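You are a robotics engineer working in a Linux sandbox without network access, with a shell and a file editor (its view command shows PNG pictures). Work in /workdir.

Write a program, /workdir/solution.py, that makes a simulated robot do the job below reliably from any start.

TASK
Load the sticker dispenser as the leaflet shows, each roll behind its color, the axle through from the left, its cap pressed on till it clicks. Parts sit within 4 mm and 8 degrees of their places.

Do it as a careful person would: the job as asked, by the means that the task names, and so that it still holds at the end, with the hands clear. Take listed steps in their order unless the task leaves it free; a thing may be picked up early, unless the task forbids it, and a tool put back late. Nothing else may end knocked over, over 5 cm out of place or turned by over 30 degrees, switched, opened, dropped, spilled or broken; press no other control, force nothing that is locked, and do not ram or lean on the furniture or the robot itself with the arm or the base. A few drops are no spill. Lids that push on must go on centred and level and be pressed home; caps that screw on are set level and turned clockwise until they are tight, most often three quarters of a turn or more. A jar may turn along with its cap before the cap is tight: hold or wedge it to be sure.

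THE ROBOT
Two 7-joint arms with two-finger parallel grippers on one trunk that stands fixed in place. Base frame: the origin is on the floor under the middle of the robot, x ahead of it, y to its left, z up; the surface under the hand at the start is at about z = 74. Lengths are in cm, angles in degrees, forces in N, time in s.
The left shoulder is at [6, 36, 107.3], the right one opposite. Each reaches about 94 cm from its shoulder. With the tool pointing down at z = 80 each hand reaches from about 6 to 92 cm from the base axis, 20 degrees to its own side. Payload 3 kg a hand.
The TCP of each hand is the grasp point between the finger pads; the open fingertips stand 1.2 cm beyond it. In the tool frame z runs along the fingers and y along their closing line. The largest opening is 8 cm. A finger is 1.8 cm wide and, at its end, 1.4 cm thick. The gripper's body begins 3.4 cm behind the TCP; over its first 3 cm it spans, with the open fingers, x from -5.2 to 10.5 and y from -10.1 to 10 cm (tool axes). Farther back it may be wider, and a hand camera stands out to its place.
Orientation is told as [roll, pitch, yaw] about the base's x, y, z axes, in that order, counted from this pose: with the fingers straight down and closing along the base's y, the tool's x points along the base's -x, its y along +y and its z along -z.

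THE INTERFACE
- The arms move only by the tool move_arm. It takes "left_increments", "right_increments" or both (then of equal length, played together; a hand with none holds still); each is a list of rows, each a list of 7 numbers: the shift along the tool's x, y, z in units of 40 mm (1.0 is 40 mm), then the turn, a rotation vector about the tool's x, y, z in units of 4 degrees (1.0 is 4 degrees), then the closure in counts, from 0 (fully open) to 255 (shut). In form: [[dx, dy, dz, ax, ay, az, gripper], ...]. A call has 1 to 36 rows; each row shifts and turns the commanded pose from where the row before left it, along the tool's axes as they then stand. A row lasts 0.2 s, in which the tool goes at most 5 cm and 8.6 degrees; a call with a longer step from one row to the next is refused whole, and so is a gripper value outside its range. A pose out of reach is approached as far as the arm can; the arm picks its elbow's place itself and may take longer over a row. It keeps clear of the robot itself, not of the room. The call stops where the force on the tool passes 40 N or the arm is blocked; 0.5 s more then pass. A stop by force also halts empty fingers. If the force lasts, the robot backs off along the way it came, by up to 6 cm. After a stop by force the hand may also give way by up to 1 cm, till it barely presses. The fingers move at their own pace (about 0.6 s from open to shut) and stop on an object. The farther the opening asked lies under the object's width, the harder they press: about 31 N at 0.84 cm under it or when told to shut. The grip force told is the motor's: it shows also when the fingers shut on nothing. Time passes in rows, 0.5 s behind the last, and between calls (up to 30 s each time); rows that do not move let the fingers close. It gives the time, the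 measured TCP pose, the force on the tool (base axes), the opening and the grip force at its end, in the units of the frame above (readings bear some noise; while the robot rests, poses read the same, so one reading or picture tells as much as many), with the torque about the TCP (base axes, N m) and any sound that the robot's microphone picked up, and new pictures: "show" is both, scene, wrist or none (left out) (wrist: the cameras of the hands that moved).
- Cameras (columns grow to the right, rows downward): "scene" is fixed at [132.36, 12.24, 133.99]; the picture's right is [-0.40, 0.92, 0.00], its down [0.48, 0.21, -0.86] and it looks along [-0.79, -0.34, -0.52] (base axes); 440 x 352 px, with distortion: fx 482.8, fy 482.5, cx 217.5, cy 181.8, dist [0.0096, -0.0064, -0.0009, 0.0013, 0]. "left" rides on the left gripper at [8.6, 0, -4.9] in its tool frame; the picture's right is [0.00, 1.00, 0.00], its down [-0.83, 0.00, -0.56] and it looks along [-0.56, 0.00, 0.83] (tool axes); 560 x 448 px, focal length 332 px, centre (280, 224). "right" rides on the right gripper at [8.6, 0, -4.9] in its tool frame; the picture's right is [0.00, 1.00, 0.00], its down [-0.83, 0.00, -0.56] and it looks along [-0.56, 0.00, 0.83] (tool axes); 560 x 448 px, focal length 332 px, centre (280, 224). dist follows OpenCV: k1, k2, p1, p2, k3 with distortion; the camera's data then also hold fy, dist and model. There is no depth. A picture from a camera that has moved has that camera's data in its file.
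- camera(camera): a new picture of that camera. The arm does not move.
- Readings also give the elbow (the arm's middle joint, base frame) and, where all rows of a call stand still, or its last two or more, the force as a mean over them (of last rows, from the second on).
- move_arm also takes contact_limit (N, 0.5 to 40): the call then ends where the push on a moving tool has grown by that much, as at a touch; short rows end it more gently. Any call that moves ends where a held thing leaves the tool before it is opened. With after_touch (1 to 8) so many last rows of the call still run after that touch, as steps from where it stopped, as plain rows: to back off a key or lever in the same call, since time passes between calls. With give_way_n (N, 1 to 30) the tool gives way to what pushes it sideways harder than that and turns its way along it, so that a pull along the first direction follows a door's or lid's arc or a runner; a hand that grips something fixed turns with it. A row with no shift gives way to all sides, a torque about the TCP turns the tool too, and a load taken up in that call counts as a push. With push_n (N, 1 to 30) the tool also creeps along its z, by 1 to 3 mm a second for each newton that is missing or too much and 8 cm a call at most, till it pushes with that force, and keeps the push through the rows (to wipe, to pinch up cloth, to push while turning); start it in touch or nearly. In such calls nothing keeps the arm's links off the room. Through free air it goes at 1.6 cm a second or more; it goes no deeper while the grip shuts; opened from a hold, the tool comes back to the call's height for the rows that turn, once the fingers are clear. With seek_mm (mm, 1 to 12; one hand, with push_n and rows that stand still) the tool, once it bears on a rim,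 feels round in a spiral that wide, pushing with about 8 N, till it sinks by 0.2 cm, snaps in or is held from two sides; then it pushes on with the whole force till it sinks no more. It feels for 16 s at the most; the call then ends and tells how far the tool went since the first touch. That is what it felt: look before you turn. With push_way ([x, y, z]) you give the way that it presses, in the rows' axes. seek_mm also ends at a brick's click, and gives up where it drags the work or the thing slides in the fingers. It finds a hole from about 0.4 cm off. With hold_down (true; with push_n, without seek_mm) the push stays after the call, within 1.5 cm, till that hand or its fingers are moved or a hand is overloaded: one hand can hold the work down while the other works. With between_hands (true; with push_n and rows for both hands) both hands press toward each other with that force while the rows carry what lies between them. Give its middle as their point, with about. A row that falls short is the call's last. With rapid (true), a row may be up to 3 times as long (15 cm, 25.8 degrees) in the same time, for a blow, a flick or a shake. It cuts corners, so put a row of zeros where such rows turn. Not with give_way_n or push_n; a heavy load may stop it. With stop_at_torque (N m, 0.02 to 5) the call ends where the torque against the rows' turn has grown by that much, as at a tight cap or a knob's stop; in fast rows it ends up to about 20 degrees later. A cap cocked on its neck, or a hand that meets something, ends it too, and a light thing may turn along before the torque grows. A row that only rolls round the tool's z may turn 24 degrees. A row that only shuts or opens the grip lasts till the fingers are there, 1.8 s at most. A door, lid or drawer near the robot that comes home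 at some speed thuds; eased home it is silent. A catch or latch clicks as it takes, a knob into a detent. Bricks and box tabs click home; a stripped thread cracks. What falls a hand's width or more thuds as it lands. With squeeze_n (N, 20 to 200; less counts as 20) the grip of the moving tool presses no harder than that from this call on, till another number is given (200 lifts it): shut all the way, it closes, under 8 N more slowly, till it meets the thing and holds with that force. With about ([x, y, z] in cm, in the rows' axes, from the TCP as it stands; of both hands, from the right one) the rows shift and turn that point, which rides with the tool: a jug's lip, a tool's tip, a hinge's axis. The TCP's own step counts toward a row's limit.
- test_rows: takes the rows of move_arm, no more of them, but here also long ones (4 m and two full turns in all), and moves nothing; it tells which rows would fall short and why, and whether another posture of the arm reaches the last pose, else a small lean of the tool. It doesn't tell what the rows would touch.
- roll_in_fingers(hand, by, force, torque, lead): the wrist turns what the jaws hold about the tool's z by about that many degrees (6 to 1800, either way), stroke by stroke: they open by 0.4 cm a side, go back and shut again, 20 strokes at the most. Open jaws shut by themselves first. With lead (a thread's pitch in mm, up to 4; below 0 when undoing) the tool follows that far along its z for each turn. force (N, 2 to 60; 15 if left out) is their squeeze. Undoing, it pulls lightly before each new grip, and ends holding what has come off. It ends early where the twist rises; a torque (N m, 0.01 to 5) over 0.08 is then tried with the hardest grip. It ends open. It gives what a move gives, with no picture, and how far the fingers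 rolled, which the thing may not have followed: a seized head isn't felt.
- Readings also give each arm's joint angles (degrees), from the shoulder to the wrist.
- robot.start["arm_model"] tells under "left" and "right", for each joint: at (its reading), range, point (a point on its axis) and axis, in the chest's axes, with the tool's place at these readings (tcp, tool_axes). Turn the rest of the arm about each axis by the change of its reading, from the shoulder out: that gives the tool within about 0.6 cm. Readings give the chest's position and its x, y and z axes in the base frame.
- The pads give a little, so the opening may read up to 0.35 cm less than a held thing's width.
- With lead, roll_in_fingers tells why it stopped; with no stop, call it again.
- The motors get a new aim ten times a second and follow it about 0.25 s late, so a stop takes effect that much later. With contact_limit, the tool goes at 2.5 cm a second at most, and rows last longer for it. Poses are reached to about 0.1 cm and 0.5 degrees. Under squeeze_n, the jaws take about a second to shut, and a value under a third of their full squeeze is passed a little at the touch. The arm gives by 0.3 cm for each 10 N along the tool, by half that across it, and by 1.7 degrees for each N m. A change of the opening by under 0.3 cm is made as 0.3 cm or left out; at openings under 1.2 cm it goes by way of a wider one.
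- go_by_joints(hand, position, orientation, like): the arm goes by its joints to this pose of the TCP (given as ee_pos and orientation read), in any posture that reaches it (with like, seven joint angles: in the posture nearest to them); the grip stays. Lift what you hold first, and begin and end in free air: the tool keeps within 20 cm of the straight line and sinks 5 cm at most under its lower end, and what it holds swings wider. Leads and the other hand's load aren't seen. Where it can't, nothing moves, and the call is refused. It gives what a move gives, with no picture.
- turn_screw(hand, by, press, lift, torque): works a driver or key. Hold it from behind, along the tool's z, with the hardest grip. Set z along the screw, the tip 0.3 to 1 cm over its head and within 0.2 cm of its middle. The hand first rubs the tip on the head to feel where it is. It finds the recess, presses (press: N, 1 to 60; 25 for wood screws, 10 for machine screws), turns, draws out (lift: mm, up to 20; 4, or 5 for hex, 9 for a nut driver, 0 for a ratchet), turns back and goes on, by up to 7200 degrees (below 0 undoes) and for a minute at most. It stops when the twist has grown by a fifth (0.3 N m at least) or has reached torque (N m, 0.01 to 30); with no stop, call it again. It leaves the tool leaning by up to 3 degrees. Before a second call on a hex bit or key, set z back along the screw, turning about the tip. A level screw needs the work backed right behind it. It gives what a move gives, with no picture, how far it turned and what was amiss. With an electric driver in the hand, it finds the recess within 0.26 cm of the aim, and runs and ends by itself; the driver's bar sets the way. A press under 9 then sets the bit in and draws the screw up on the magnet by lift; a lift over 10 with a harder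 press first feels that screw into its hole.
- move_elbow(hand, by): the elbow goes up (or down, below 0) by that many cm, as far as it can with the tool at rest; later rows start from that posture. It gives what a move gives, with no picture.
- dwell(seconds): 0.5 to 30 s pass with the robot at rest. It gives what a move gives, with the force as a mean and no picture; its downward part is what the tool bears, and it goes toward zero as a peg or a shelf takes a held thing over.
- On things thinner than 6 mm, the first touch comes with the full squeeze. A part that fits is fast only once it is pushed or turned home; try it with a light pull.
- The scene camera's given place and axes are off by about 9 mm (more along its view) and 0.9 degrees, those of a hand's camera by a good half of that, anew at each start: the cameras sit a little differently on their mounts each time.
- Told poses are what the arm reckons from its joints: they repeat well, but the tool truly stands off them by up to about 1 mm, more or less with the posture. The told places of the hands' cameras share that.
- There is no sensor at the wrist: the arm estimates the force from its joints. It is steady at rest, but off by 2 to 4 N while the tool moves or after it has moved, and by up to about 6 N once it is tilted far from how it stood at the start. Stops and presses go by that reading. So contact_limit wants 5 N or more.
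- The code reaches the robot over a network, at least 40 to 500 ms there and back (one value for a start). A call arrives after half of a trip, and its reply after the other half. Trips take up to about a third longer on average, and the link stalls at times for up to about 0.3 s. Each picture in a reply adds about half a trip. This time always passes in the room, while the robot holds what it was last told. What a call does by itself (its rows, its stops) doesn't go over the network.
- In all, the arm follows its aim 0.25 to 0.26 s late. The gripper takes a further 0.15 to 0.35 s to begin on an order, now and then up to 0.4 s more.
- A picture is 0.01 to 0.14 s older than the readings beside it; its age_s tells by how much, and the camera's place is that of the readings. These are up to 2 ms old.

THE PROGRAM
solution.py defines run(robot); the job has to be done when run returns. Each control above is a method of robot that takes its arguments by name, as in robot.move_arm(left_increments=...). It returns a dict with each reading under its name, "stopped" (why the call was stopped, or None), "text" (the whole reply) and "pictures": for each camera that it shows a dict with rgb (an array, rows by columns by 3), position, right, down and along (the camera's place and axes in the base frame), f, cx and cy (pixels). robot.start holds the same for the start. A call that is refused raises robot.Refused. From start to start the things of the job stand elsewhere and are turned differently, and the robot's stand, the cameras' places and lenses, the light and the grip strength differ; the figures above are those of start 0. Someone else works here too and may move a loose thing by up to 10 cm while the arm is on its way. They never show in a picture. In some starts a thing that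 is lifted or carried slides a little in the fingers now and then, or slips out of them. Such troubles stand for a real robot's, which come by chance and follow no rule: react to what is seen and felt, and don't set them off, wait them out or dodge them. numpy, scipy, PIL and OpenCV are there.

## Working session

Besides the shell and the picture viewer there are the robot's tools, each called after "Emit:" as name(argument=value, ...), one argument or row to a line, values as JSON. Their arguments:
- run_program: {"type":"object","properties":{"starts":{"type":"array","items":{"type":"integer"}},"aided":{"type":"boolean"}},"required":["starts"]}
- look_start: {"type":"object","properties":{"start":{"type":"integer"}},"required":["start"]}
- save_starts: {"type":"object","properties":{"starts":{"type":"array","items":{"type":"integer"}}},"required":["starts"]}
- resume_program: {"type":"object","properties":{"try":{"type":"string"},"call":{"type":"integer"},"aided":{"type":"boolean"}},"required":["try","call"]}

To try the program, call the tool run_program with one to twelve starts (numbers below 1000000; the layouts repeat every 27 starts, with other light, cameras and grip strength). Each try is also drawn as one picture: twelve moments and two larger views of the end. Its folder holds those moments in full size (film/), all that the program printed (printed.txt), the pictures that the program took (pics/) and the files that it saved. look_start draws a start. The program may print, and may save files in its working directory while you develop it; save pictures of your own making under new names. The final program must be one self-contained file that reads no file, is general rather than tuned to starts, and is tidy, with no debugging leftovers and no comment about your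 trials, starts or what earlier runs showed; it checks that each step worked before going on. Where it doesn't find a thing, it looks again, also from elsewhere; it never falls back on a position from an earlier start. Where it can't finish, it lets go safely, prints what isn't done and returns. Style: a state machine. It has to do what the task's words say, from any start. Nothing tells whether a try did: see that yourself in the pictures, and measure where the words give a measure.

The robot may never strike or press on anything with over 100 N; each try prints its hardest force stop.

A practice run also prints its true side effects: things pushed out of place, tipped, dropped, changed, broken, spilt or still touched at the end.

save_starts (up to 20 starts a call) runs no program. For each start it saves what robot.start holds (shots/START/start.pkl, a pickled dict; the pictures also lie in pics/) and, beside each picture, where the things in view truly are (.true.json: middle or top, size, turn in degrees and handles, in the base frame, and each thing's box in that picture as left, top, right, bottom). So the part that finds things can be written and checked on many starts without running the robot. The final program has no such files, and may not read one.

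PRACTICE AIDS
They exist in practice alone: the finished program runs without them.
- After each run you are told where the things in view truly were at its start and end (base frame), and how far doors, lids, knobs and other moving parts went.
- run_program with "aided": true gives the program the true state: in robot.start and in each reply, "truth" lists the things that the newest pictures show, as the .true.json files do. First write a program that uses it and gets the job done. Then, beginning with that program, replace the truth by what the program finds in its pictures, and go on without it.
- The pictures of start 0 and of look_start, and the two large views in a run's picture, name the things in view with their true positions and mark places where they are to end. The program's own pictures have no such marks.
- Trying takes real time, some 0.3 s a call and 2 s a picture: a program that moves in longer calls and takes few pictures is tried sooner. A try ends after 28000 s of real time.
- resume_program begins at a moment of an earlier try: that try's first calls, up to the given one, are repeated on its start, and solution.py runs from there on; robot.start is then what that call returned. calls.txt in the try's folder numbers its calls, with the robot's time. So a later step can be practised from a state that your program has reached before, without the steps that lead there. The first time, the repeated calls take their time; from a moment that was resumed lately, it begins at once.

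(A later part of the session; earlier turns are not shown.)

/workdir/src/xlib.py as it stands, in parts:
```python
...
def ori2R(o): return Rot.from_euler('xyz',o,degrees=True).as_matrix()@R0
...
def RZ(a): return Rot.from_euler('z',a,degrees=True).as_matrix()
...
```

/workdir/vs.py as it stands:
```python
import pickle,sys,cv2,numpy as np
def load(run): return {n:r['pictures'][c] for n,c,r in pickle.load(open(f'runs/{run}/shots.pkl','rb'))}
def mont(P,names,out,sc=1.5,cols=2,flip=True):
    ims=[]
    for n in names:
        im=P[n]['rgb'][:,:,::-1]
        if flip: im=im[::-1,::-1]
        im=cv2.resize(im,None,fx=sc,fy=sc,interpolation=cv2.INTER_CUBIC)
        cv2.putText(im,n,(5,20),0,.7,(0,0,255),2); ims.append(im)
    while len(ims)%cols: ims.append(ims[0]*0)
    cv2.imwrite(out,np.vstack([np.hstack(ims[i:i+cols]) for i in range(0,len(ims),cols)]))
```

```bash
cd /workdir; cat runs/004_start0/printed.txt | cut -c1-250 | head -75; python3 -c "
from vs import *
P=load('004_start0')
mont(P,['g0','g128','g192','g255','hl0','hr0','hl1','hl2','hl3'],'v/a.png',sc=1,cols=3)
mont(P,[f'f{i}' for i in range(12)],'v/b.png',sc=1,cols=3)
"
```

```text
left t 2.2 p [ 45.06  34.95 109.96] err [ 0.06 -0.05 -0.04] 0.25 F [-0.9, 0.2, 0.1] M [-0.09, -0.03, -0.04] gap 8.01 0.1 J [7.7, -29.3, -5.6, 143.4, -2.8, 65.7, 4.0] None
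right t 3.9 p [ 55.01 -20.02  99.96] err [ 0.01 -0.02 -0.04] 0.25 F [-2.5, 0.7, 0.5] M [-0.09, -0.31, -0.07] gap 8.01 0.0 J [4.8, -0.3, 13.3, 130.2, 0.0, 50.3, 17.9] None
right t 7.1 p [ 56.94 -24.29  87.4 ] err [-0.06  0.01  0.1 ] 0.62 F [0.9, 0.5, 4.2] M [0.02, 0.04, -0.11] gap 8.01 0.0 J [8.1, 14.1, 4.7, 133.3, -1.9, 32.3, 104.7] None
right t 8.6 p [ 57.06 -27.84  88.4 ] err [0.06 0.04 0.06] 0.54 F [1.5, 2.7, -0.5] M [-0.28, 0.1, -0.14] gap 8.01 0.1 J [-7.3, 12.9, 12.8, 133.9, 30.6, 35.7, 69.4] None
right t 11.6 p [ 57.02 -21.75  86.32] err [ 0.02 -0.17 -0.07] 0.5 F [-0.6, -0.4, -0.1] M [0.13, 0.0, -0.17] gap 8.01 0.1 J [41.1, 19.9, -22.5, 127.6, -10.7, 39.9, 118.4] None
right t 14.3 p [ 55.97 -24.5   87.32] err [0.02 0.08 0.02] 0.3 F [-0.8, 1.6, 0.3] M [-0.01, -0.08, -0.17] gap 8.01 0.1 J [25.8, 13.3, -12.4, 135.1, 4.9, 31.9, 69.3] None
right t 16.2 p [ 54.64 -25.04  88.12] err [-0.06  0.03 -0.01] 0.33 F [1.6, 1.2, 2.1] M [-0.02, 0.12, -0.28] gap 8.01 0.1 J [21.7, 10.3, -8.8, 137.5, 3.1, 32.6, 40.5] None
right t 18.1 p [ 54.38 -26.39  88.11] err [ 0.04  0.01 -0.02] 0.24 F [1.8, 2.0, -0.3] M [-0.18, 0.29, -0.13] gap 8.01 0.1 J [17.4, 9.4, -6.0, 139.0, 1.6, 31.6, 9.9] None
right t 19.9 p [ 59.27 -26.47  89.18] err [-0.07 -0.07  0.03] 0.55 F [-1.4, -0.2, -0.6] M [-0.08, -0.14, -0.02] gap 8.01 0.0 J [13.6, 25.9, -5.2, 107.8, 6.6, 71.0, 5.2] None
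right t 22.0 p [ 51.42 -26.38  87.02] err [-0.    0.02 -0.03] 0.37 F [0.2, 0.8, 1.1] M [0.05, 0.01, -0.08] gap 8.01 0.0 J [22.0, 6.0, -11.6, 153.0, -14.9, 6.7, 25.0] None
right t 23.9 p [ 54.24 -28.06  88.95] err [ 0.03 -0.05 -0.01] 0.14 F [-1.6, 1.3, 0.0] M [-0.13, -0.19, -0.11] gap 8.01 0.2 J [11.7, 7.7, -2.3, 139.6, 0.8, 32.7, -21.4] None
right t 25.7 p [ 56.28 -27.6   90.32] err [-0.01  0.03  0.08] 0.18 F [-0.6, 0.4, 1.0] M [0.01, -0.16, -0.2] gap 8.01 0.0 J [12.2, 11.2, -0.9, 130.2, -10.5, 45.7, -41.0] None
right t 27.6 p [ 57.   -27.8   90.13] err [ 0.    0.02 -0.11] 0.16 F [-1.4, -1.7, 1.5] M [0.23, -0.15, -0.3] gap 8.01 0.0 J [9.9, 10.8, 1.2, 132.1, -15.8, 40.2, -66.6] None
right t 29.5 p [ 57.29 -26.92  91.3 ] err [ 0.02 -0.04  0.05] 0.12 F [-0.3, -0.4, 1.1] M [0.13, -0.01, -0.06] gap 8.01 0.0 J [9.7, 8.3, 2.5, 135.2, -26.4, 34.6, -86.2] None
right t 31.4 p [ 57.42 -26.67  91.22] err [-0.06  0.   -0.03] 0.31 F [-0.8, 0.6, 0.9] M [0.04, 0.0, -0.08] gap 8.01 0.1 J [5.7, 7.1, 4.6, 139.5, -26.2, 23.7, -116.5] None
right t 34.8 p [ 55.12 -19.96 100.02] err [0.12 0.04 0.02] 0.57 F [-0.3, 1.3, -0.5] M [-0.04, -0.12, -0.14] gap 8.01 0.0 J [10.7, -0.1, 7.3, 129.8, 0.3, 50.7, -41.8] None
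right t 38.1 p [ 54.96 -20.11 100.06] err [-0.04 -0.11  0.06] 0.44 F [0.6, 0.7, -2.1] M [0.14, 0.09, -0.17] gap 8.01 0.1 J [10.2, -0.8, 7.8, 130.7, 0.3, 49.8, 47.5] None
right t 40.6 p [ 60.7  -13.36  84.54] err [ 0.   -0.07 -0.08] 0.45 F [0.5, 0.8, 0.4] M [-0.03, 0.11, -0.08] gap 8.01 0.0 J [22.6, 26.7, -0.1, 117.8, 0.0, 35.8, 112.6] None
right t 42.4 p [ 60.66 -16.59  85.01] err [-0.04  0.1   0.01] 0.37 F [0.1, 2.1, 0.7] M [-0.11, -0.01, -0.2] gap 8.01 0.0 J [-2.9, 25.3, 19.7, 124.0, 33.7, 29.4, 75.3] None
right t 45.0 p [60.74 -8.93 84.14] err [ 0.04  0.02 -0.04] 0.1 F [-0.9, 0.4, 0.0] M [0.0, -0.09, -0.1] gap 8.01 0.0 J [65.6, 43.2, -38.6, 102.5, 5.3, 55.6, 118.8] None
right t 47.5 p [ 59.54 -12.57  86.37] err [-0.08  0.05  0.09] 0.45 F [1.2, 2.1, 0.3] M [-0.11, 0.1, -0.05] gap 8.01 0.1 J [47.8, 25.8, -24.2, 119.6, 16.7, 37.8, 57.0] None
right t 49.8 p [ 60.59 -13.83  87.36] err [ 0.08 -0.13  0.06] 0.58 F [-0.8, 1.0, 1.6] M [-0.17, -0.05, -0.15] gap 8.01 0.0 J [35.0, 27.6, -14.8, 110.2, 13.5, 53.5, 12.1] None
right t 51.8 p [ 54.19 -13.66  85.11] err [-0.04  0.04 -0.1 ] 0.26 F [1.3, 0.5, 0.8] M [0.21, -0.07, -0.28] gap 8.01 0.0 J [65.4, 22.5, -38.0, 144.2, -6.0, -4.0, 38.3] None
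right t 54.3 p [ 59.18 -15.22  87.07] err [-0.04 -0.04 -0.03] 0.37 F [-0.5, 3.6, 0.0] M [-0.39, -0.13, -0.11] gap 8.01 0.1 J [19.8, 20.9, 1.6, 122.7, -1.3, 36.6, -22.9] None
right t 56.7 p [ 60.73 -13.81  87.33] err [0.03 0.08 0.03] 0.3 F [-2.5, 0.2, 2.0] M [0.05, -0.32, -0.13] gap 8.01 0.0 J [21.1, 24.7, 2.9, 115.2, -15.0, 44.9, -55.1] None
right t 60.2 p [ 65.03 -16.11  98.01] err [ 0.03 -0.11  0.01] 0.32 F [-0.7, 2.4, -1.5] M [-0.17, -0.09, -0.24] gap 8.01 0.2 J [24.5, 18.2, -6.4, 108.2, 2.5, 53.7, 17.2] None
right t 61.5 p [ 72.95 -15.88  89.19] err [0.01 0.02 0.06] 0.37 F [-1.9, 1.7, 1.2] M [-0.09, -0.21, -0.08] gap 8.01 0.0 J [21.2, 38.0, -5.5, 90.4, 4.5, 51.9, 13.8] None
right t 63.2 p [ 69.98 -15.88  85.79] err [-0.01  0.02 -0.1 ] 0.41 F [1.1, 2.1, 2.2] M [0.06, 0.08, -0.36] gap 8.01 0.0 J [32.8, 33.0, -15.5, 116.7, -4.6, 8.0, 26.3] None
right t 65.5 p [ 72.72 -13.08  87.79] err [-0.09  0.03  0.01] 0.28 F [-1.5, -1.0, 2.1] M [0.31, -0.12, -0.13] gap 8.01 0.0 J [41.2, 41.3, -24.5, 93.0, 9.1, 44.9, 61.3] None
right t 67.8 p [ 75.69 -11.08  86.38] err [ 0.09 -0.03  0.03] 0.15 F [-1.2, -0.2, 1.7] M [0.02, -0.04, -0.16] gap 8.01 0.0 J [44.5, 59.7, -34.0, 65.1, 11.5, 69.1, 108.7] None
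right t 69.8 p [ 75.57 -15.29  89.43] err [-0.03  0.01  0.01] 0.4 F [1.2, 0.5, -0.7] M [0.02, 0.09, -0.03] gap 8.01 0.0 J [32.1, 43.7, -22.4, 84.2, 30.6, 55.3, 88.0] None
right t 74.7 p [ 72.77 -18.68  87.72] err [-0.04  0.01 -0.06] 0.47 F [0.4, 2.3, 1.0] M [-0.21, 0.0, -0.2] gap 8.01 0.0 J [14.6, 34.4, -0.8, 101.3, 9.4, 36.5, -38.4] None
right t 77.0 p [ 75.57 -20.47  88.54] err [-0.03  0.07  0.05] 0.36 F [0.7, 1.5, -1.1] M [-0.04, 0.16, -0.23] gap 8.01 0.0 J [3.9, 40.4, 8.3, 88.3, 6.3, 50.2, -83.8] None
right t 80.5 p [ 78.   -26.05  98.03] err [ 0.   -0.05  0.03] 0.42 F [-0.2, 1.7, -0.6] M [-0.02, -0.06, -0.23] gap 8.01 0.1 J [21.0, 29.9, -14.8, 95.9, 7.7, 40.1, 3.9] None
right t 81.9 p [ 82.65 -30.28  86.76] err [-0.01  0.02  0.05] 0.29 F [-1.1, 0.2, 1.5] M [0.07, -0.18, -0.16] gap 8.01 0.0 J [13.1, 48.9, -11.5, 78.6, 10.9, 43.7, -1.3] None
right t 84.0 p [ 83.79 -32.75  84.82] err [-0.03 -0.04 -0.07] 0.26 F [-1.3, 3.0, 0.4] M [-0.04, -0.29, -0.26] gap 8.01 0.1 J [2.6, 50.8, -1.3, 78.4, 12.6, 38.4, -37.0] None
right t 86.7 p [ 82.55 -27.19  86.26] err [ 0.04 -0.06  0.06] 0.33 F [0.1, -0.8, 1.8] M [0.25, -0.05, -0.15] gap 8.01 0.1 J [26.3, 51.4, -24.3, 80.2, 13.7, 40.4, 33.1] None
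right t 89.0 p [ 59.97 -20.03  99.75] err [-0.03 -0.03 -0.25] 0.32 F [0.9, 2.3, 1.4] M [-0.05, 0.07, -0.14] gap 8.01 0.0 J [35.9, 7.5, -19.8, 120.9, 3.2, 51.9, 13.9] None
right t 92.4 p [ 39.91 -14.95 100.13] err [-0.09  0.05  0.13] 0.33 F [1.7, 2.6, -0.2] M [-0.06, 0.22, -0.22] gap 8.01 0.0 J [22.3, -20.6, 9.6, 151.3, 4.4, 49.3, 118.8] None
right t 93.9 p [ 38.06 -17.95  88.26] err [ 0.06  0.05 -0.04] 0.42 F [0.2, -0.8, 2.9] M [0.14, 0.11, -0.29] gap 8.01 0.1 J [20.2, -8.4, 9.9, 162.2, 3.1, 25.9, 116.9] None
right t 95.5 p [ 37.96 -22.61  89.17] err [-0.04 -0.01  0.01] 0.47 F [1.3, 2.9, 2.0] M [-0.22, 0.08, -0.25] gap 8.01 0.0 J [31.6, -14.0, -13.2, 166.5, 49.3, 27.7, 64.6] None
right t 98.0 p [ 36.15 -18.3   89.12] err [ 0.03 -0.08 -0.01] 0.52 F [-0.3, 0.5, 1.8] M [0.03, -0.13, -0.17] gap 8.01 0.1 J [25.1, -13.0, 6.0, 165.2, 2.7, 27.6, 73.1] None
right t 100.3 p [ 34.2  -20.03  90.83] err [-0.01  0.07  0.05] 0.1 F [0.8, 0.3, 1.5] M [0.05, 0.1, -0.13] gap 8.01 0.0 J [31.3, -21.2, -2.1, 169.2, -1.2, 31.9, 30.3] None
right t 102.6 p [ 36.17 -22.    89.12] err [ 0.05 -0.02 -0.01] 0.51 F [-0.4, 1.8, 1.8] M [-0.05, 0.14, -0.1] gap 8.01 0.0 J [37.7, -16.2, -15.1, 167.8, -8.4, 28.7, -14.3] None
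right t 104.9 p [ 37.99 -20.65  89.5 ] err [-0.01  0.05  0.08] 0.61 F [-1.3, 0.0, 0.5] M [0.01, -0.14, -0.19] gap 8.01 0.0 J [41.3, -11.3, -14.4, 160.7, -20.7, 36.2, -45.5] None
right t 107.2 p [ 39.   -21.12  91.15] err [-0.01 -0.01 -0.09] 0.18 F [2.4, 1.6, 0.4] M [0.01, 0.21, -0.26] gap 8.01 0.1 J [43.3, -16.0, -19.5, 163.3, -28.6, 31.7, -86.1] None
right t 110.7 p [ 50.03 -10.04 100.02] err [ 0.03 -0.04  0.02] 0.45 F [0.2, -0.1, -0.3] M [-0.04, 0.05, -0.22] gap 8.01 0.1 J [42.3, -1.0, -11.8, 130.8, -0.4, 50.6, -14.0] None
right t 112.7 p [55.73 -2.37 81.71] err [0.03 0.11 0.04] 0.37 F [0.0, 0.4, 2.1] M [0.03, -0.01, -0.15] gap 8.01 0.0 J [39.9, 31.2, -5.7, 115.9, 5.6, 33.0, -60.0] None
right t 116.5 p [59.67 -3.21 80.35] err [ 0.01 -0.01 -0.07] 0.2 F [-1.0, 1.6, 0.6] M [-0.32, -0.18, -0.05] gap 8.01 0.1 J [39.2, 51.9, -15.9, 79.4, 25.6, 79.8, 15.0] None
right t 118.4 p [56.47 -3.32 81.78] err [ 0.05 -0.12  0.11] 0.47 F [-0.8, 1.1, 0.0] M [0.02, -0.02, -0.09] gap 8.01 0.1 J [56.5, 33.8, -23.5, 115.2, 22.9, 34.9, 17.9] None
right t 120.1 p [53.54 -3.15 81.36] err [0.01 0.05 0.01] 0.34 F [-0.6, 2.5, 1.9] M [0.08, -0.02, -0.26] gap 8.01 0.1 J [75.5, 35.2, -34.3, 131.9, 18.8, 1.3, 30.6] None
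right t 123.0 p [55.68 -3.31 82.44] err [-0.1   0.02 -0.06] 0.42 F [0.7, 2.2, 1.6] M [-0.12, 0.0, -0.11] gap 8.01 0.2 J [72.3, 37.7, -39.3, 115.5, 37.4, 39.5, 68.6] None
right t 125.7 p [ 50.03  -9.97 100.04] err [0.03 0.03 0.04] 0.2 F [2.2, 2.4, 1.3] M [0.06, 0.33, -0.09] gap 8.01 0.0 J [77.7, -1.8, -46.9, 131.2, -1.9, 49.9, 31.9] None
right grip 0 8.01 0.2 F [2.3, 2.3, 1.5]
right grip 64 6.0 0.0 F [2.3, 2.3, 1.3]
right grip 128 3.99 0.0 F [2.2, 2.3, 1.4]
right grip 160 3.0 0.1 F [2.3, 2.2, 1.3]
right grip 192 2.01 0.1 F [2.1, 2.2, 1.3]
right grip 224 0.99 0.1 F [2.2, 2.4, 1.4]
right grip 255 0.0 24.4 F [2.3, 2.3, 1.4]
right grip 0 7.95 0.1 F [2.2, 2.2, 1.3]
right t 140.7 p [ 49.84  -6.81 100.01] err [-0.16  1.19  0.01] 35.38 F [0.7, 1.6, 0.3] M [0.05, -0.08, -0.19] gap 7.95 0.0 J [110.6, -29.6, -81.8, 148.5, 6.1, 7.7, -40.8] stopped in row 12 (right hand): the arm was blocked; the commanded pose is now 
left t 144.3 p [ 49.88  14.99 102.  ] err [-0.12 -0.01  0.  ] 0.18 F [-0.4, 0.9, 1.1] M [-0.05, 0.0, 0.01] gap 8.01 0.1 J [59.5, -11.9, -43.8, 142.5, 52.7, 46.0, -112.6] None
right t 147.4 p [50.   -8.05 99.93] err [ 0.   -0.05 -0.07] 0.3 F [-1.5, 2.0, 1.2] M [-0.05, -0.23, -0.22] gap 7.95 0.1 J [127.7, -7.6, -94.3, 128.9, -9.9, 51.1, -50.2] None
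right t 151.0 p [ 50.03 -12.   100.03] err [0.03 0.   0.03] 0.3 F [0.2, 3.8, 1.6] M [-0.18, 0.1, -0.32] gap 7.95 0.0 J [96.5, -7.5, -67.3, 133.1, -9.1, 49.9, 35.1] None
right t 153.1 p [ 49.99 -11.92 100.04] err [-0.01  0.08  0.04] 0.37 F [0.9, 1.0, 0.7] M [-0.05, 0.02, -0.1] gap 7.95 0.0 J [90.9, -5.9, -61.7, 133.0, -6.5, 50.0, 73.8] None
{'stopped': None, 'text': 'right hand would fall short: row 2 (row 2: the arm is stretched; short by 14.0 cm and 0.0 degrees; no clear posture reaches the last pose from here)', 'right hand would fall short': 'row 2 (row 2: the arm is stretched; shor
```

View /workdir/v/a.png

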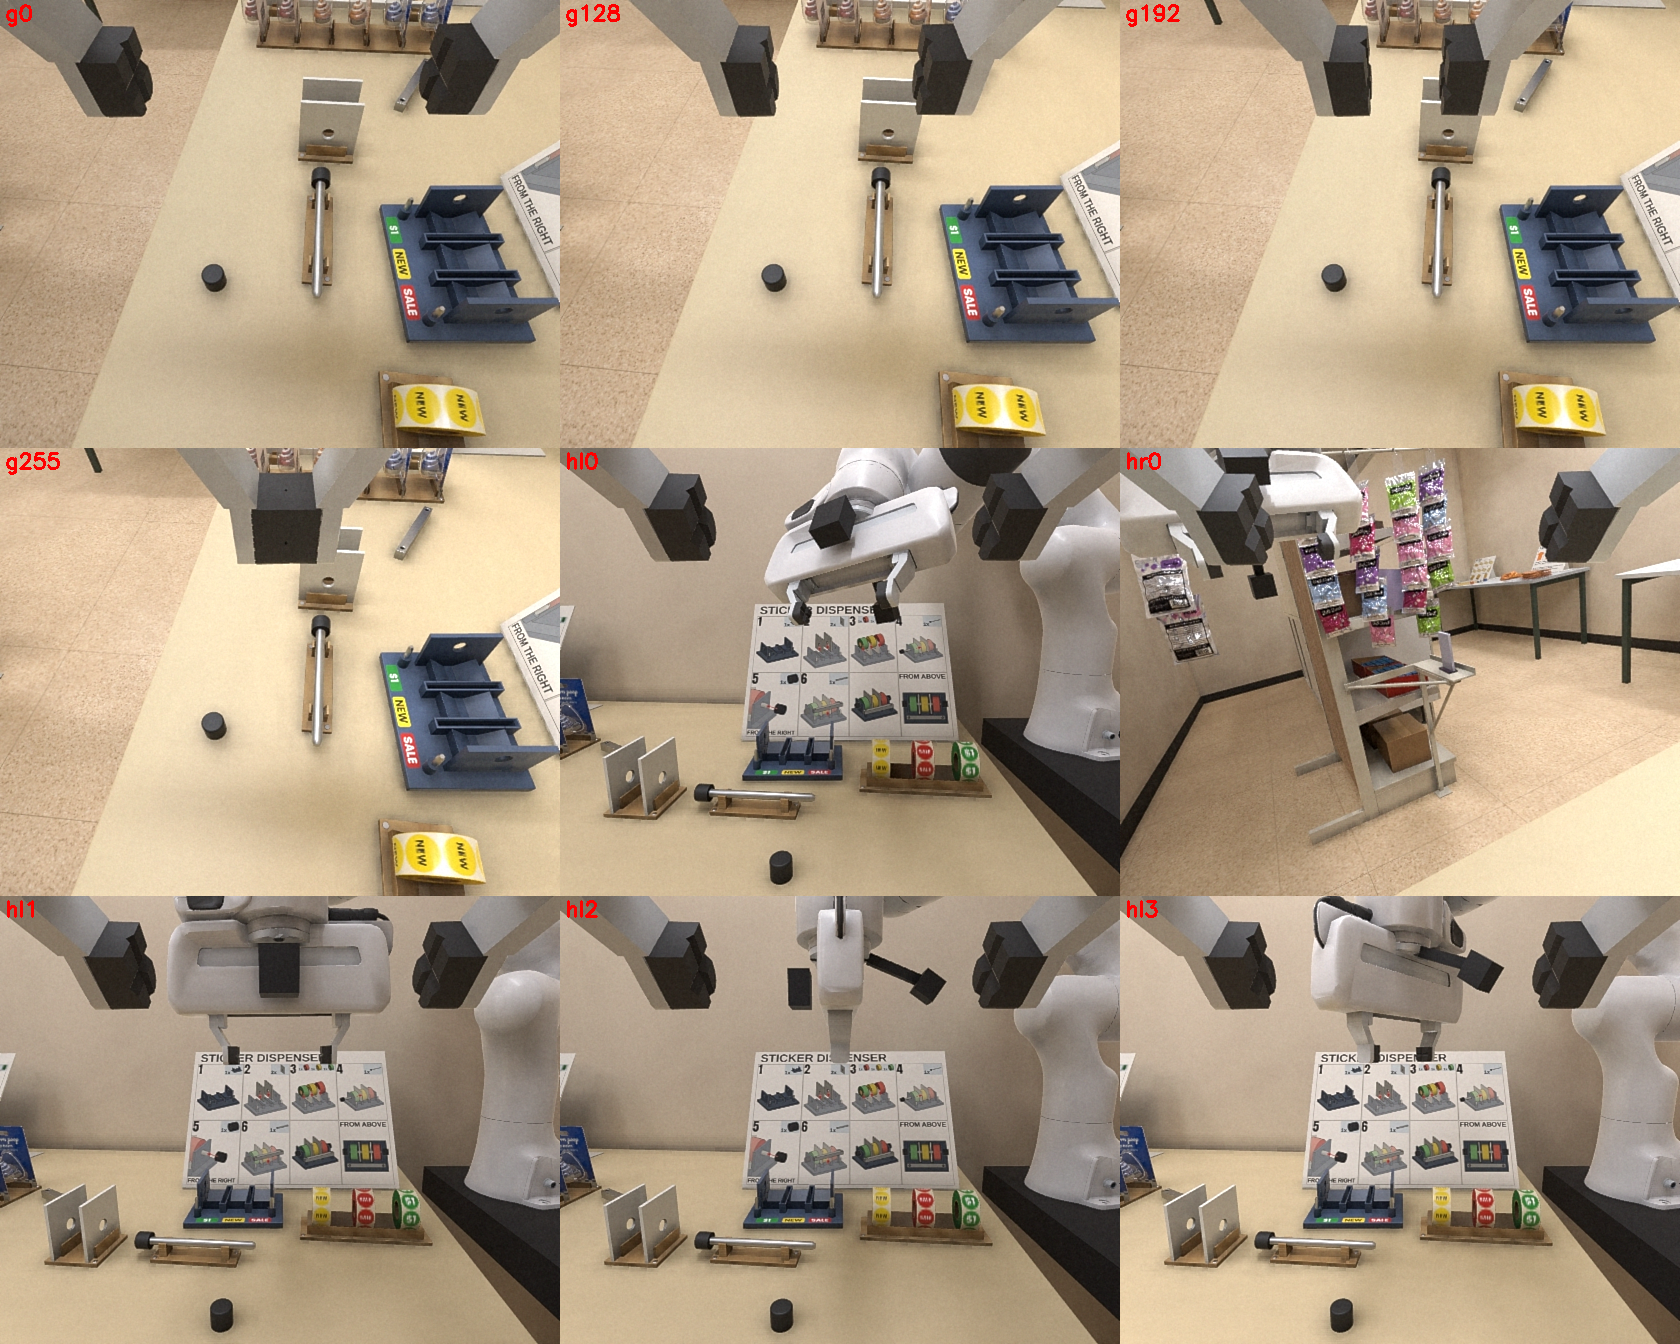

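View /workdir/v/b.png

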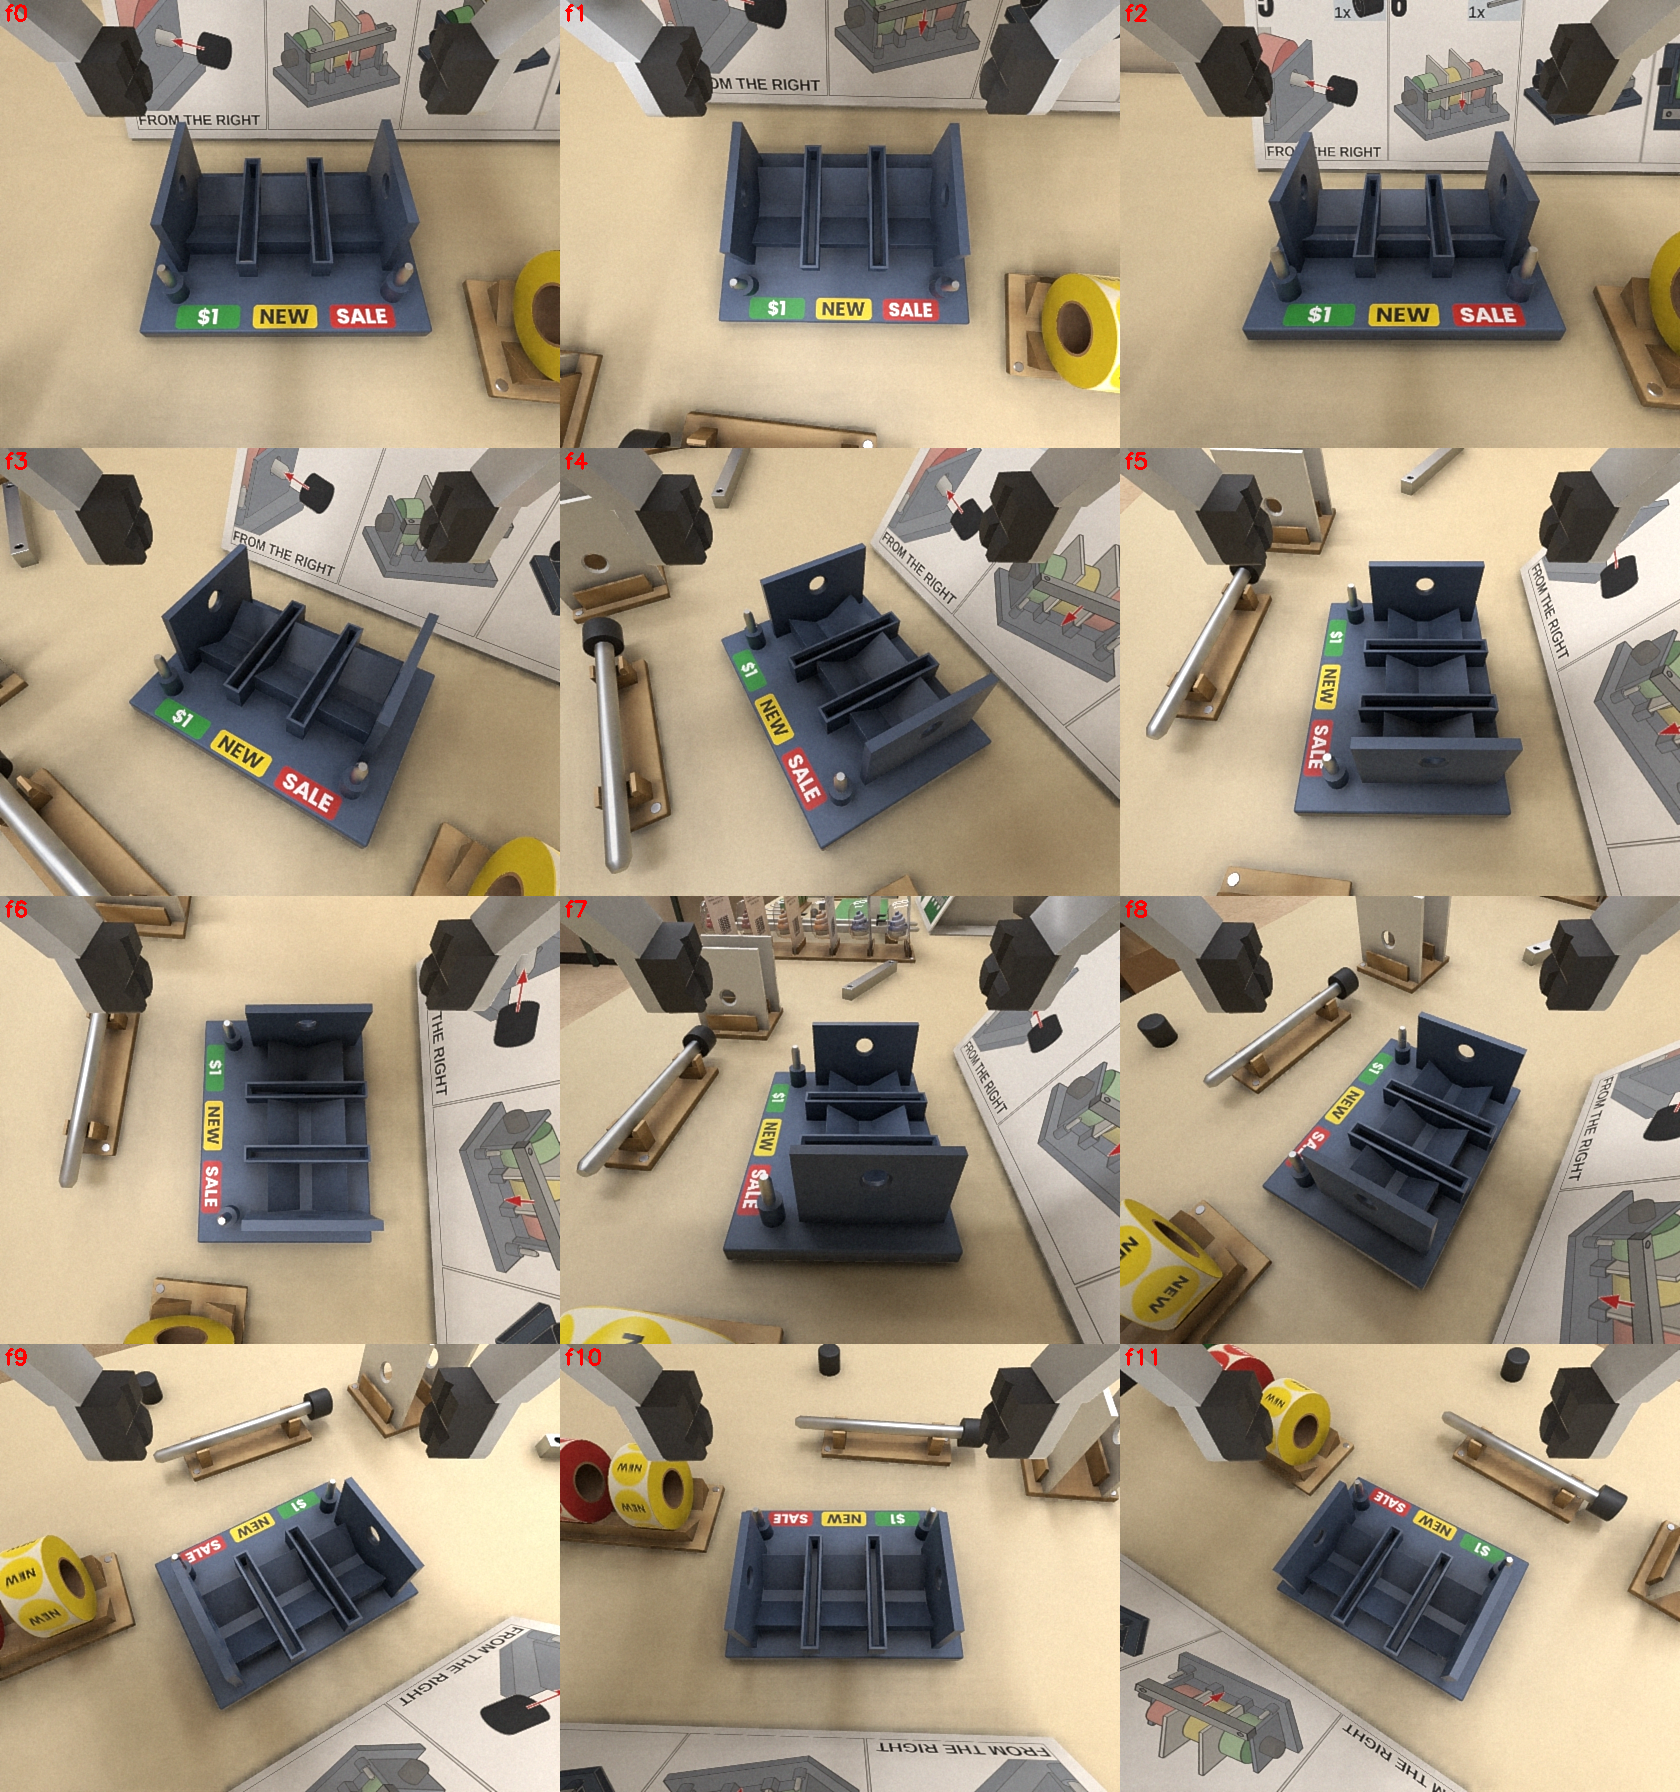

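```bash
cd /workdir; cat > ba.py <<'E'
import pickle,sys,cv2,numpy as np
sys.path.insert(0,'src')
from xlib import *
from scipy.optimize import least_squares
from scipy.sparse import lil_matrix
S=pickle.load(open('runs/003_start0/shots.pkl','rb'))+pickle.load(open('runs/004_start0/shots.pkl','rb'))
S=[s for s in S if s[1]=='right' and s[0][0] not in 'gh']
V=[]
for n,c,r in S:
    p=r['pictures'][c]
    Rc=np.array([p['right'],p['down'],p['along']]).T
    u,_,vt=np.linalg.svd(Rc);Rc=u@vt
    V.append(dict(n=n,rgb=p['rgb'],Rc=Rc,pc=np.array(p['position']),f=p['f']))
    if 'right_ee_pos' in r:
        R=ori2R(r['right_orientation']);print(n,np.round(R.T@(p['position']-np.array(r['right_ee_pos'])),3),np.round(R.T@Rc[:,2],4))
print(S[0][2].keys(),S[0][2]['pictures']['right'].keys(), S[0][2]['text'])
sift=cv2.SIFT_create(contrastThreshold=0.02,enable_precise_upscale=True)
mask=np.full((448,560),255,np.uint8);mask[325:,:165]=0;mask[325:,395:]=0
for v in V:
    k,d=sift.detectAndCompute(cv2.cvtColor(v['rgb'],cv2.COLOR_RGB2GRAY),mask)
    v['k']=np.array([a.pt for a in k]);v['d']=d
def rays(v,k,Rc,f): 
    d=np.c_[(k-[279.5,223.5])/f,np.ones(len(k))]@Rc.T
    return d/np.linalg.norm(d,axis=1)[:,None]
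def tri(p1,d1,p2,d2):
    w=p2-p1;b=(d1*d2).sum(1);e=(d1*w).sum(1);g=(d2*w).sum(1)
    s=(e-b*g)/(1-b*b);t=(b*e-g)/(1-b*b)
    A=p1+s[:,None]*d1;B=p2+t[:,None]*d2
    return A,B,s,t,b
M=[]
bf=cv2.BFMatcher()
for i in range(len(V)):
    for j in range(i):
        m=[a for a,b in bf.knnMatch(V[i]['d'],V[j]['d'],k=2) if a.distance<.7*b.distance]
        if len(m)<10: continue
        ki=V[i]['k'][[a.queryIdx for a in m]];kj=V[j]['k'][[a.trainIdx for a in m]]
        A,B,s,t,b=tri(V[i]['pc'][None],rays(V[i],ki,V[i]['Rc'],332.4),V[j]['pc'][None],rays(V[j],kj,V[j]['Rc'],332.4))
        ok=(np.linalg.norm(A-B,axis=1)<1.2)&(s>8)&(t>8)&(s<45)&(t<45)&(b<.995)
        if ok.sum()>8: M+=[(i,j,*a,*b) for a,b in zip(ki[ok],kj[ok])]
M=np.array(M);print(len(M))
I=M[:,0].astype(int);J=M[:,1].astype(int)
Rc=np.array([v['Rc'] for v in V]);pc=np.array([v['pc'] for v in V])
def res(x,free=False):
    R=Rc@Rot.from_rotvec(x[:3]).as_matrix();p=pc+Rc@x[3:6]
    def ry(k,ii):
        q=(k-[279.5+x[7],223.5+x[8]])/(332.4+x[6]);q=q*(1+x[9]*(q*q).sum(1))[:,None]
        d=np.einsum('nij,nj->ni',R[ii],np.c_[q,np.ones(len(k))]);return d/np.linalg.norm(d,axis=1)[:,None]
    d1=ry(M[:,2:4],I);d2=ry(M[:,4:6],J)
    A,B,s,t,b=tri(p[I],d1,p[J],d2)
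    n=np.cross(d1,d2);n/=np.linalg.norm(n,axis=1)[:,None]
    return ((A-B)*n).sum(1)/np.sqrt(s*s+t*t)*332
for nfree in (6,7,10):
    r=least_squares(lambda x:res(np.r_[x,np.zeros(10-nfree)]),np.zeros(nfree),loss='cauchy',f_scale=.4,x_scale='jac')
    print(np.degrees(r.x[:3]),r.x[3:],np.median(abs(r.fun)),r.cost)
    if nfree==6: pickle.dump((V,r.x),open('cal0.pkl','wb'))
print(np.median(abs(res(np.zeros(10)))))
E
python3 ba.py
```

```text
dict_keys(['stopped', 'text', 'taken', 'truth', 'pictures']) dict_keys(['position', 'right', 'down', 'along', 'f', 'cx', 'cy', 'age_s', 'rgb']) taken
16135
[-0.18682418  0.49469609  0.16885405] [0.07953574 0.21998153 0.15115894] 0.32340909246885324 1381.9393419830446
[-0.22266215  0.49419953  0.1649153 ] [0.07891684 0.20518622 0.06303353 1.68195654] 0.322364832692221 1377.5812827619209
[-0.10117033  0.48020594  0.16724332] [ 0.07955147  0.19066866  0.1058482   0.67606987 -0.07709603 -0.96385743
 -0.00475152] 0.3165344768382906 1368.5141696366982
1.7556571553800255
```

```bash
cd /workdir; cat > rect.py <<'E'
import pickle,sys,cv2,numpy as np
sys.path.insert(0,'src')
from xlib import *
V,x=pickle.load(open('cal0.pkl','rb'))
for v in V:
    v['R']=v['Rc']@Rot.from_rotvec(x[:3]).as_matrix();v['p']=v['pc']+v['Rc']@x[3:6]
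V={v['n']:v for v in V}
def proj(v,P):
    q=(P-v['p'])@v['R'];return q[...,:2]/q[...,2:]*332.4+[279.5,223.5]
def rect(n,o,R,ax,off,rng,sc=50,gam=.6):
    v=V[n];a,b=ax;c=3-a-b
    u=np.arange(rng[0],rng[1],1/sc);w=np.arange(rng[3],rng[2],-1/sc)
    U,W=np.meshgrid(u,w);P=np.zeros(U.shape+(3,));P[...,a]=U;P[...,b]=W;P[...,c]=off
    uv=proj(v,P@R.T+o).astype(np.float32)
    im=cv2.remap(v['rgb'][:,:,::-1].copy(),uv[...,0],uv[...,1],cv2.INTER_CUBIC)
    im=(255*(im/255.)**gam).astype(np.uint8)
    ov=im.copy()
    for k in range(int(np.ceil(rng[0])),int(rng[1])+1):
        X=int(round((k-rng[0])*sc));cv2.line(ov,(X,0),(X,9999),(0,255,255) if k else (0,0,255));cv2.putText(im,str(k),(X+2,12),0,.4,(0,0,255));cv2.putText(ov,str(k),(X+2,12),0,.4,(0,0,255))
    for k in range(int(np.ceil(rng[2])),int(rng[3])+1):
        Y=int(round((rng[3]-k)*sc));cv2.line(ov,(0,Y),(9999,Y),(0,255,255) if k else (0,0,255));cv2.putText(im,str(k),(2,Y-2),0,.4,(0,0,255));cv2.putText(ov,str(k),(2,Y-2),0,.4,(0,0,255))
    im=cv2.addWeighted(im,.7,ov,.3,0);cv2.putText(im,f'{n} {"xyz"[c]}={off}',(30,35),0,.6,(255,0,255),2)
    return im
def grid(ims,cols,out):
    H=max(i.shape[0] for i in ims);W=max(i.shape[1] for i in ims)
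    ims=[cv2.copyMakeBorder(i,0,H-i.shape[0],0,W-i.shape[1],0) for i in ims]
    while len(ims)%cols: ims.append(ims[0]*0)
    cv2.imwrite(out,np.vstack([np.hstack(ims[i:i+cols]) for i in range(0,len(ims),cols)]))
E
python3 -c "
from rect import *
o=np.array([57,-26.4,74]);R=RZ(179)
g=[-8.2,8.2,-6.2,6.2]
grid([rect('f1',o,R,(0,1),.8,g),rect('f1',o,R,(0,1),2.2,g),rect('f6',o,R,(0,1),2.2,g),rect('f1',o,R,(0,1),6,g)],2,'v/a.png')
g=[-6.2,6.2,-.5,7]
grid([rect('f7',o,R,(1,2),6,g,65),rect('f7',o,R,(1,2),-5.4,g,65),rect('f7',o,R,(1,2),7.5,g,65),rect('f5',o,R,(1,2),-5.4,g,65),rect('f2',o,R,(0,2),-3.3,[0,8,-.5,7],65),rect('f2',o,R,(0,2),-2.3,[0,8,-.5,7],65)],2,'v/b.png')
"
```

```text
(no output)
```

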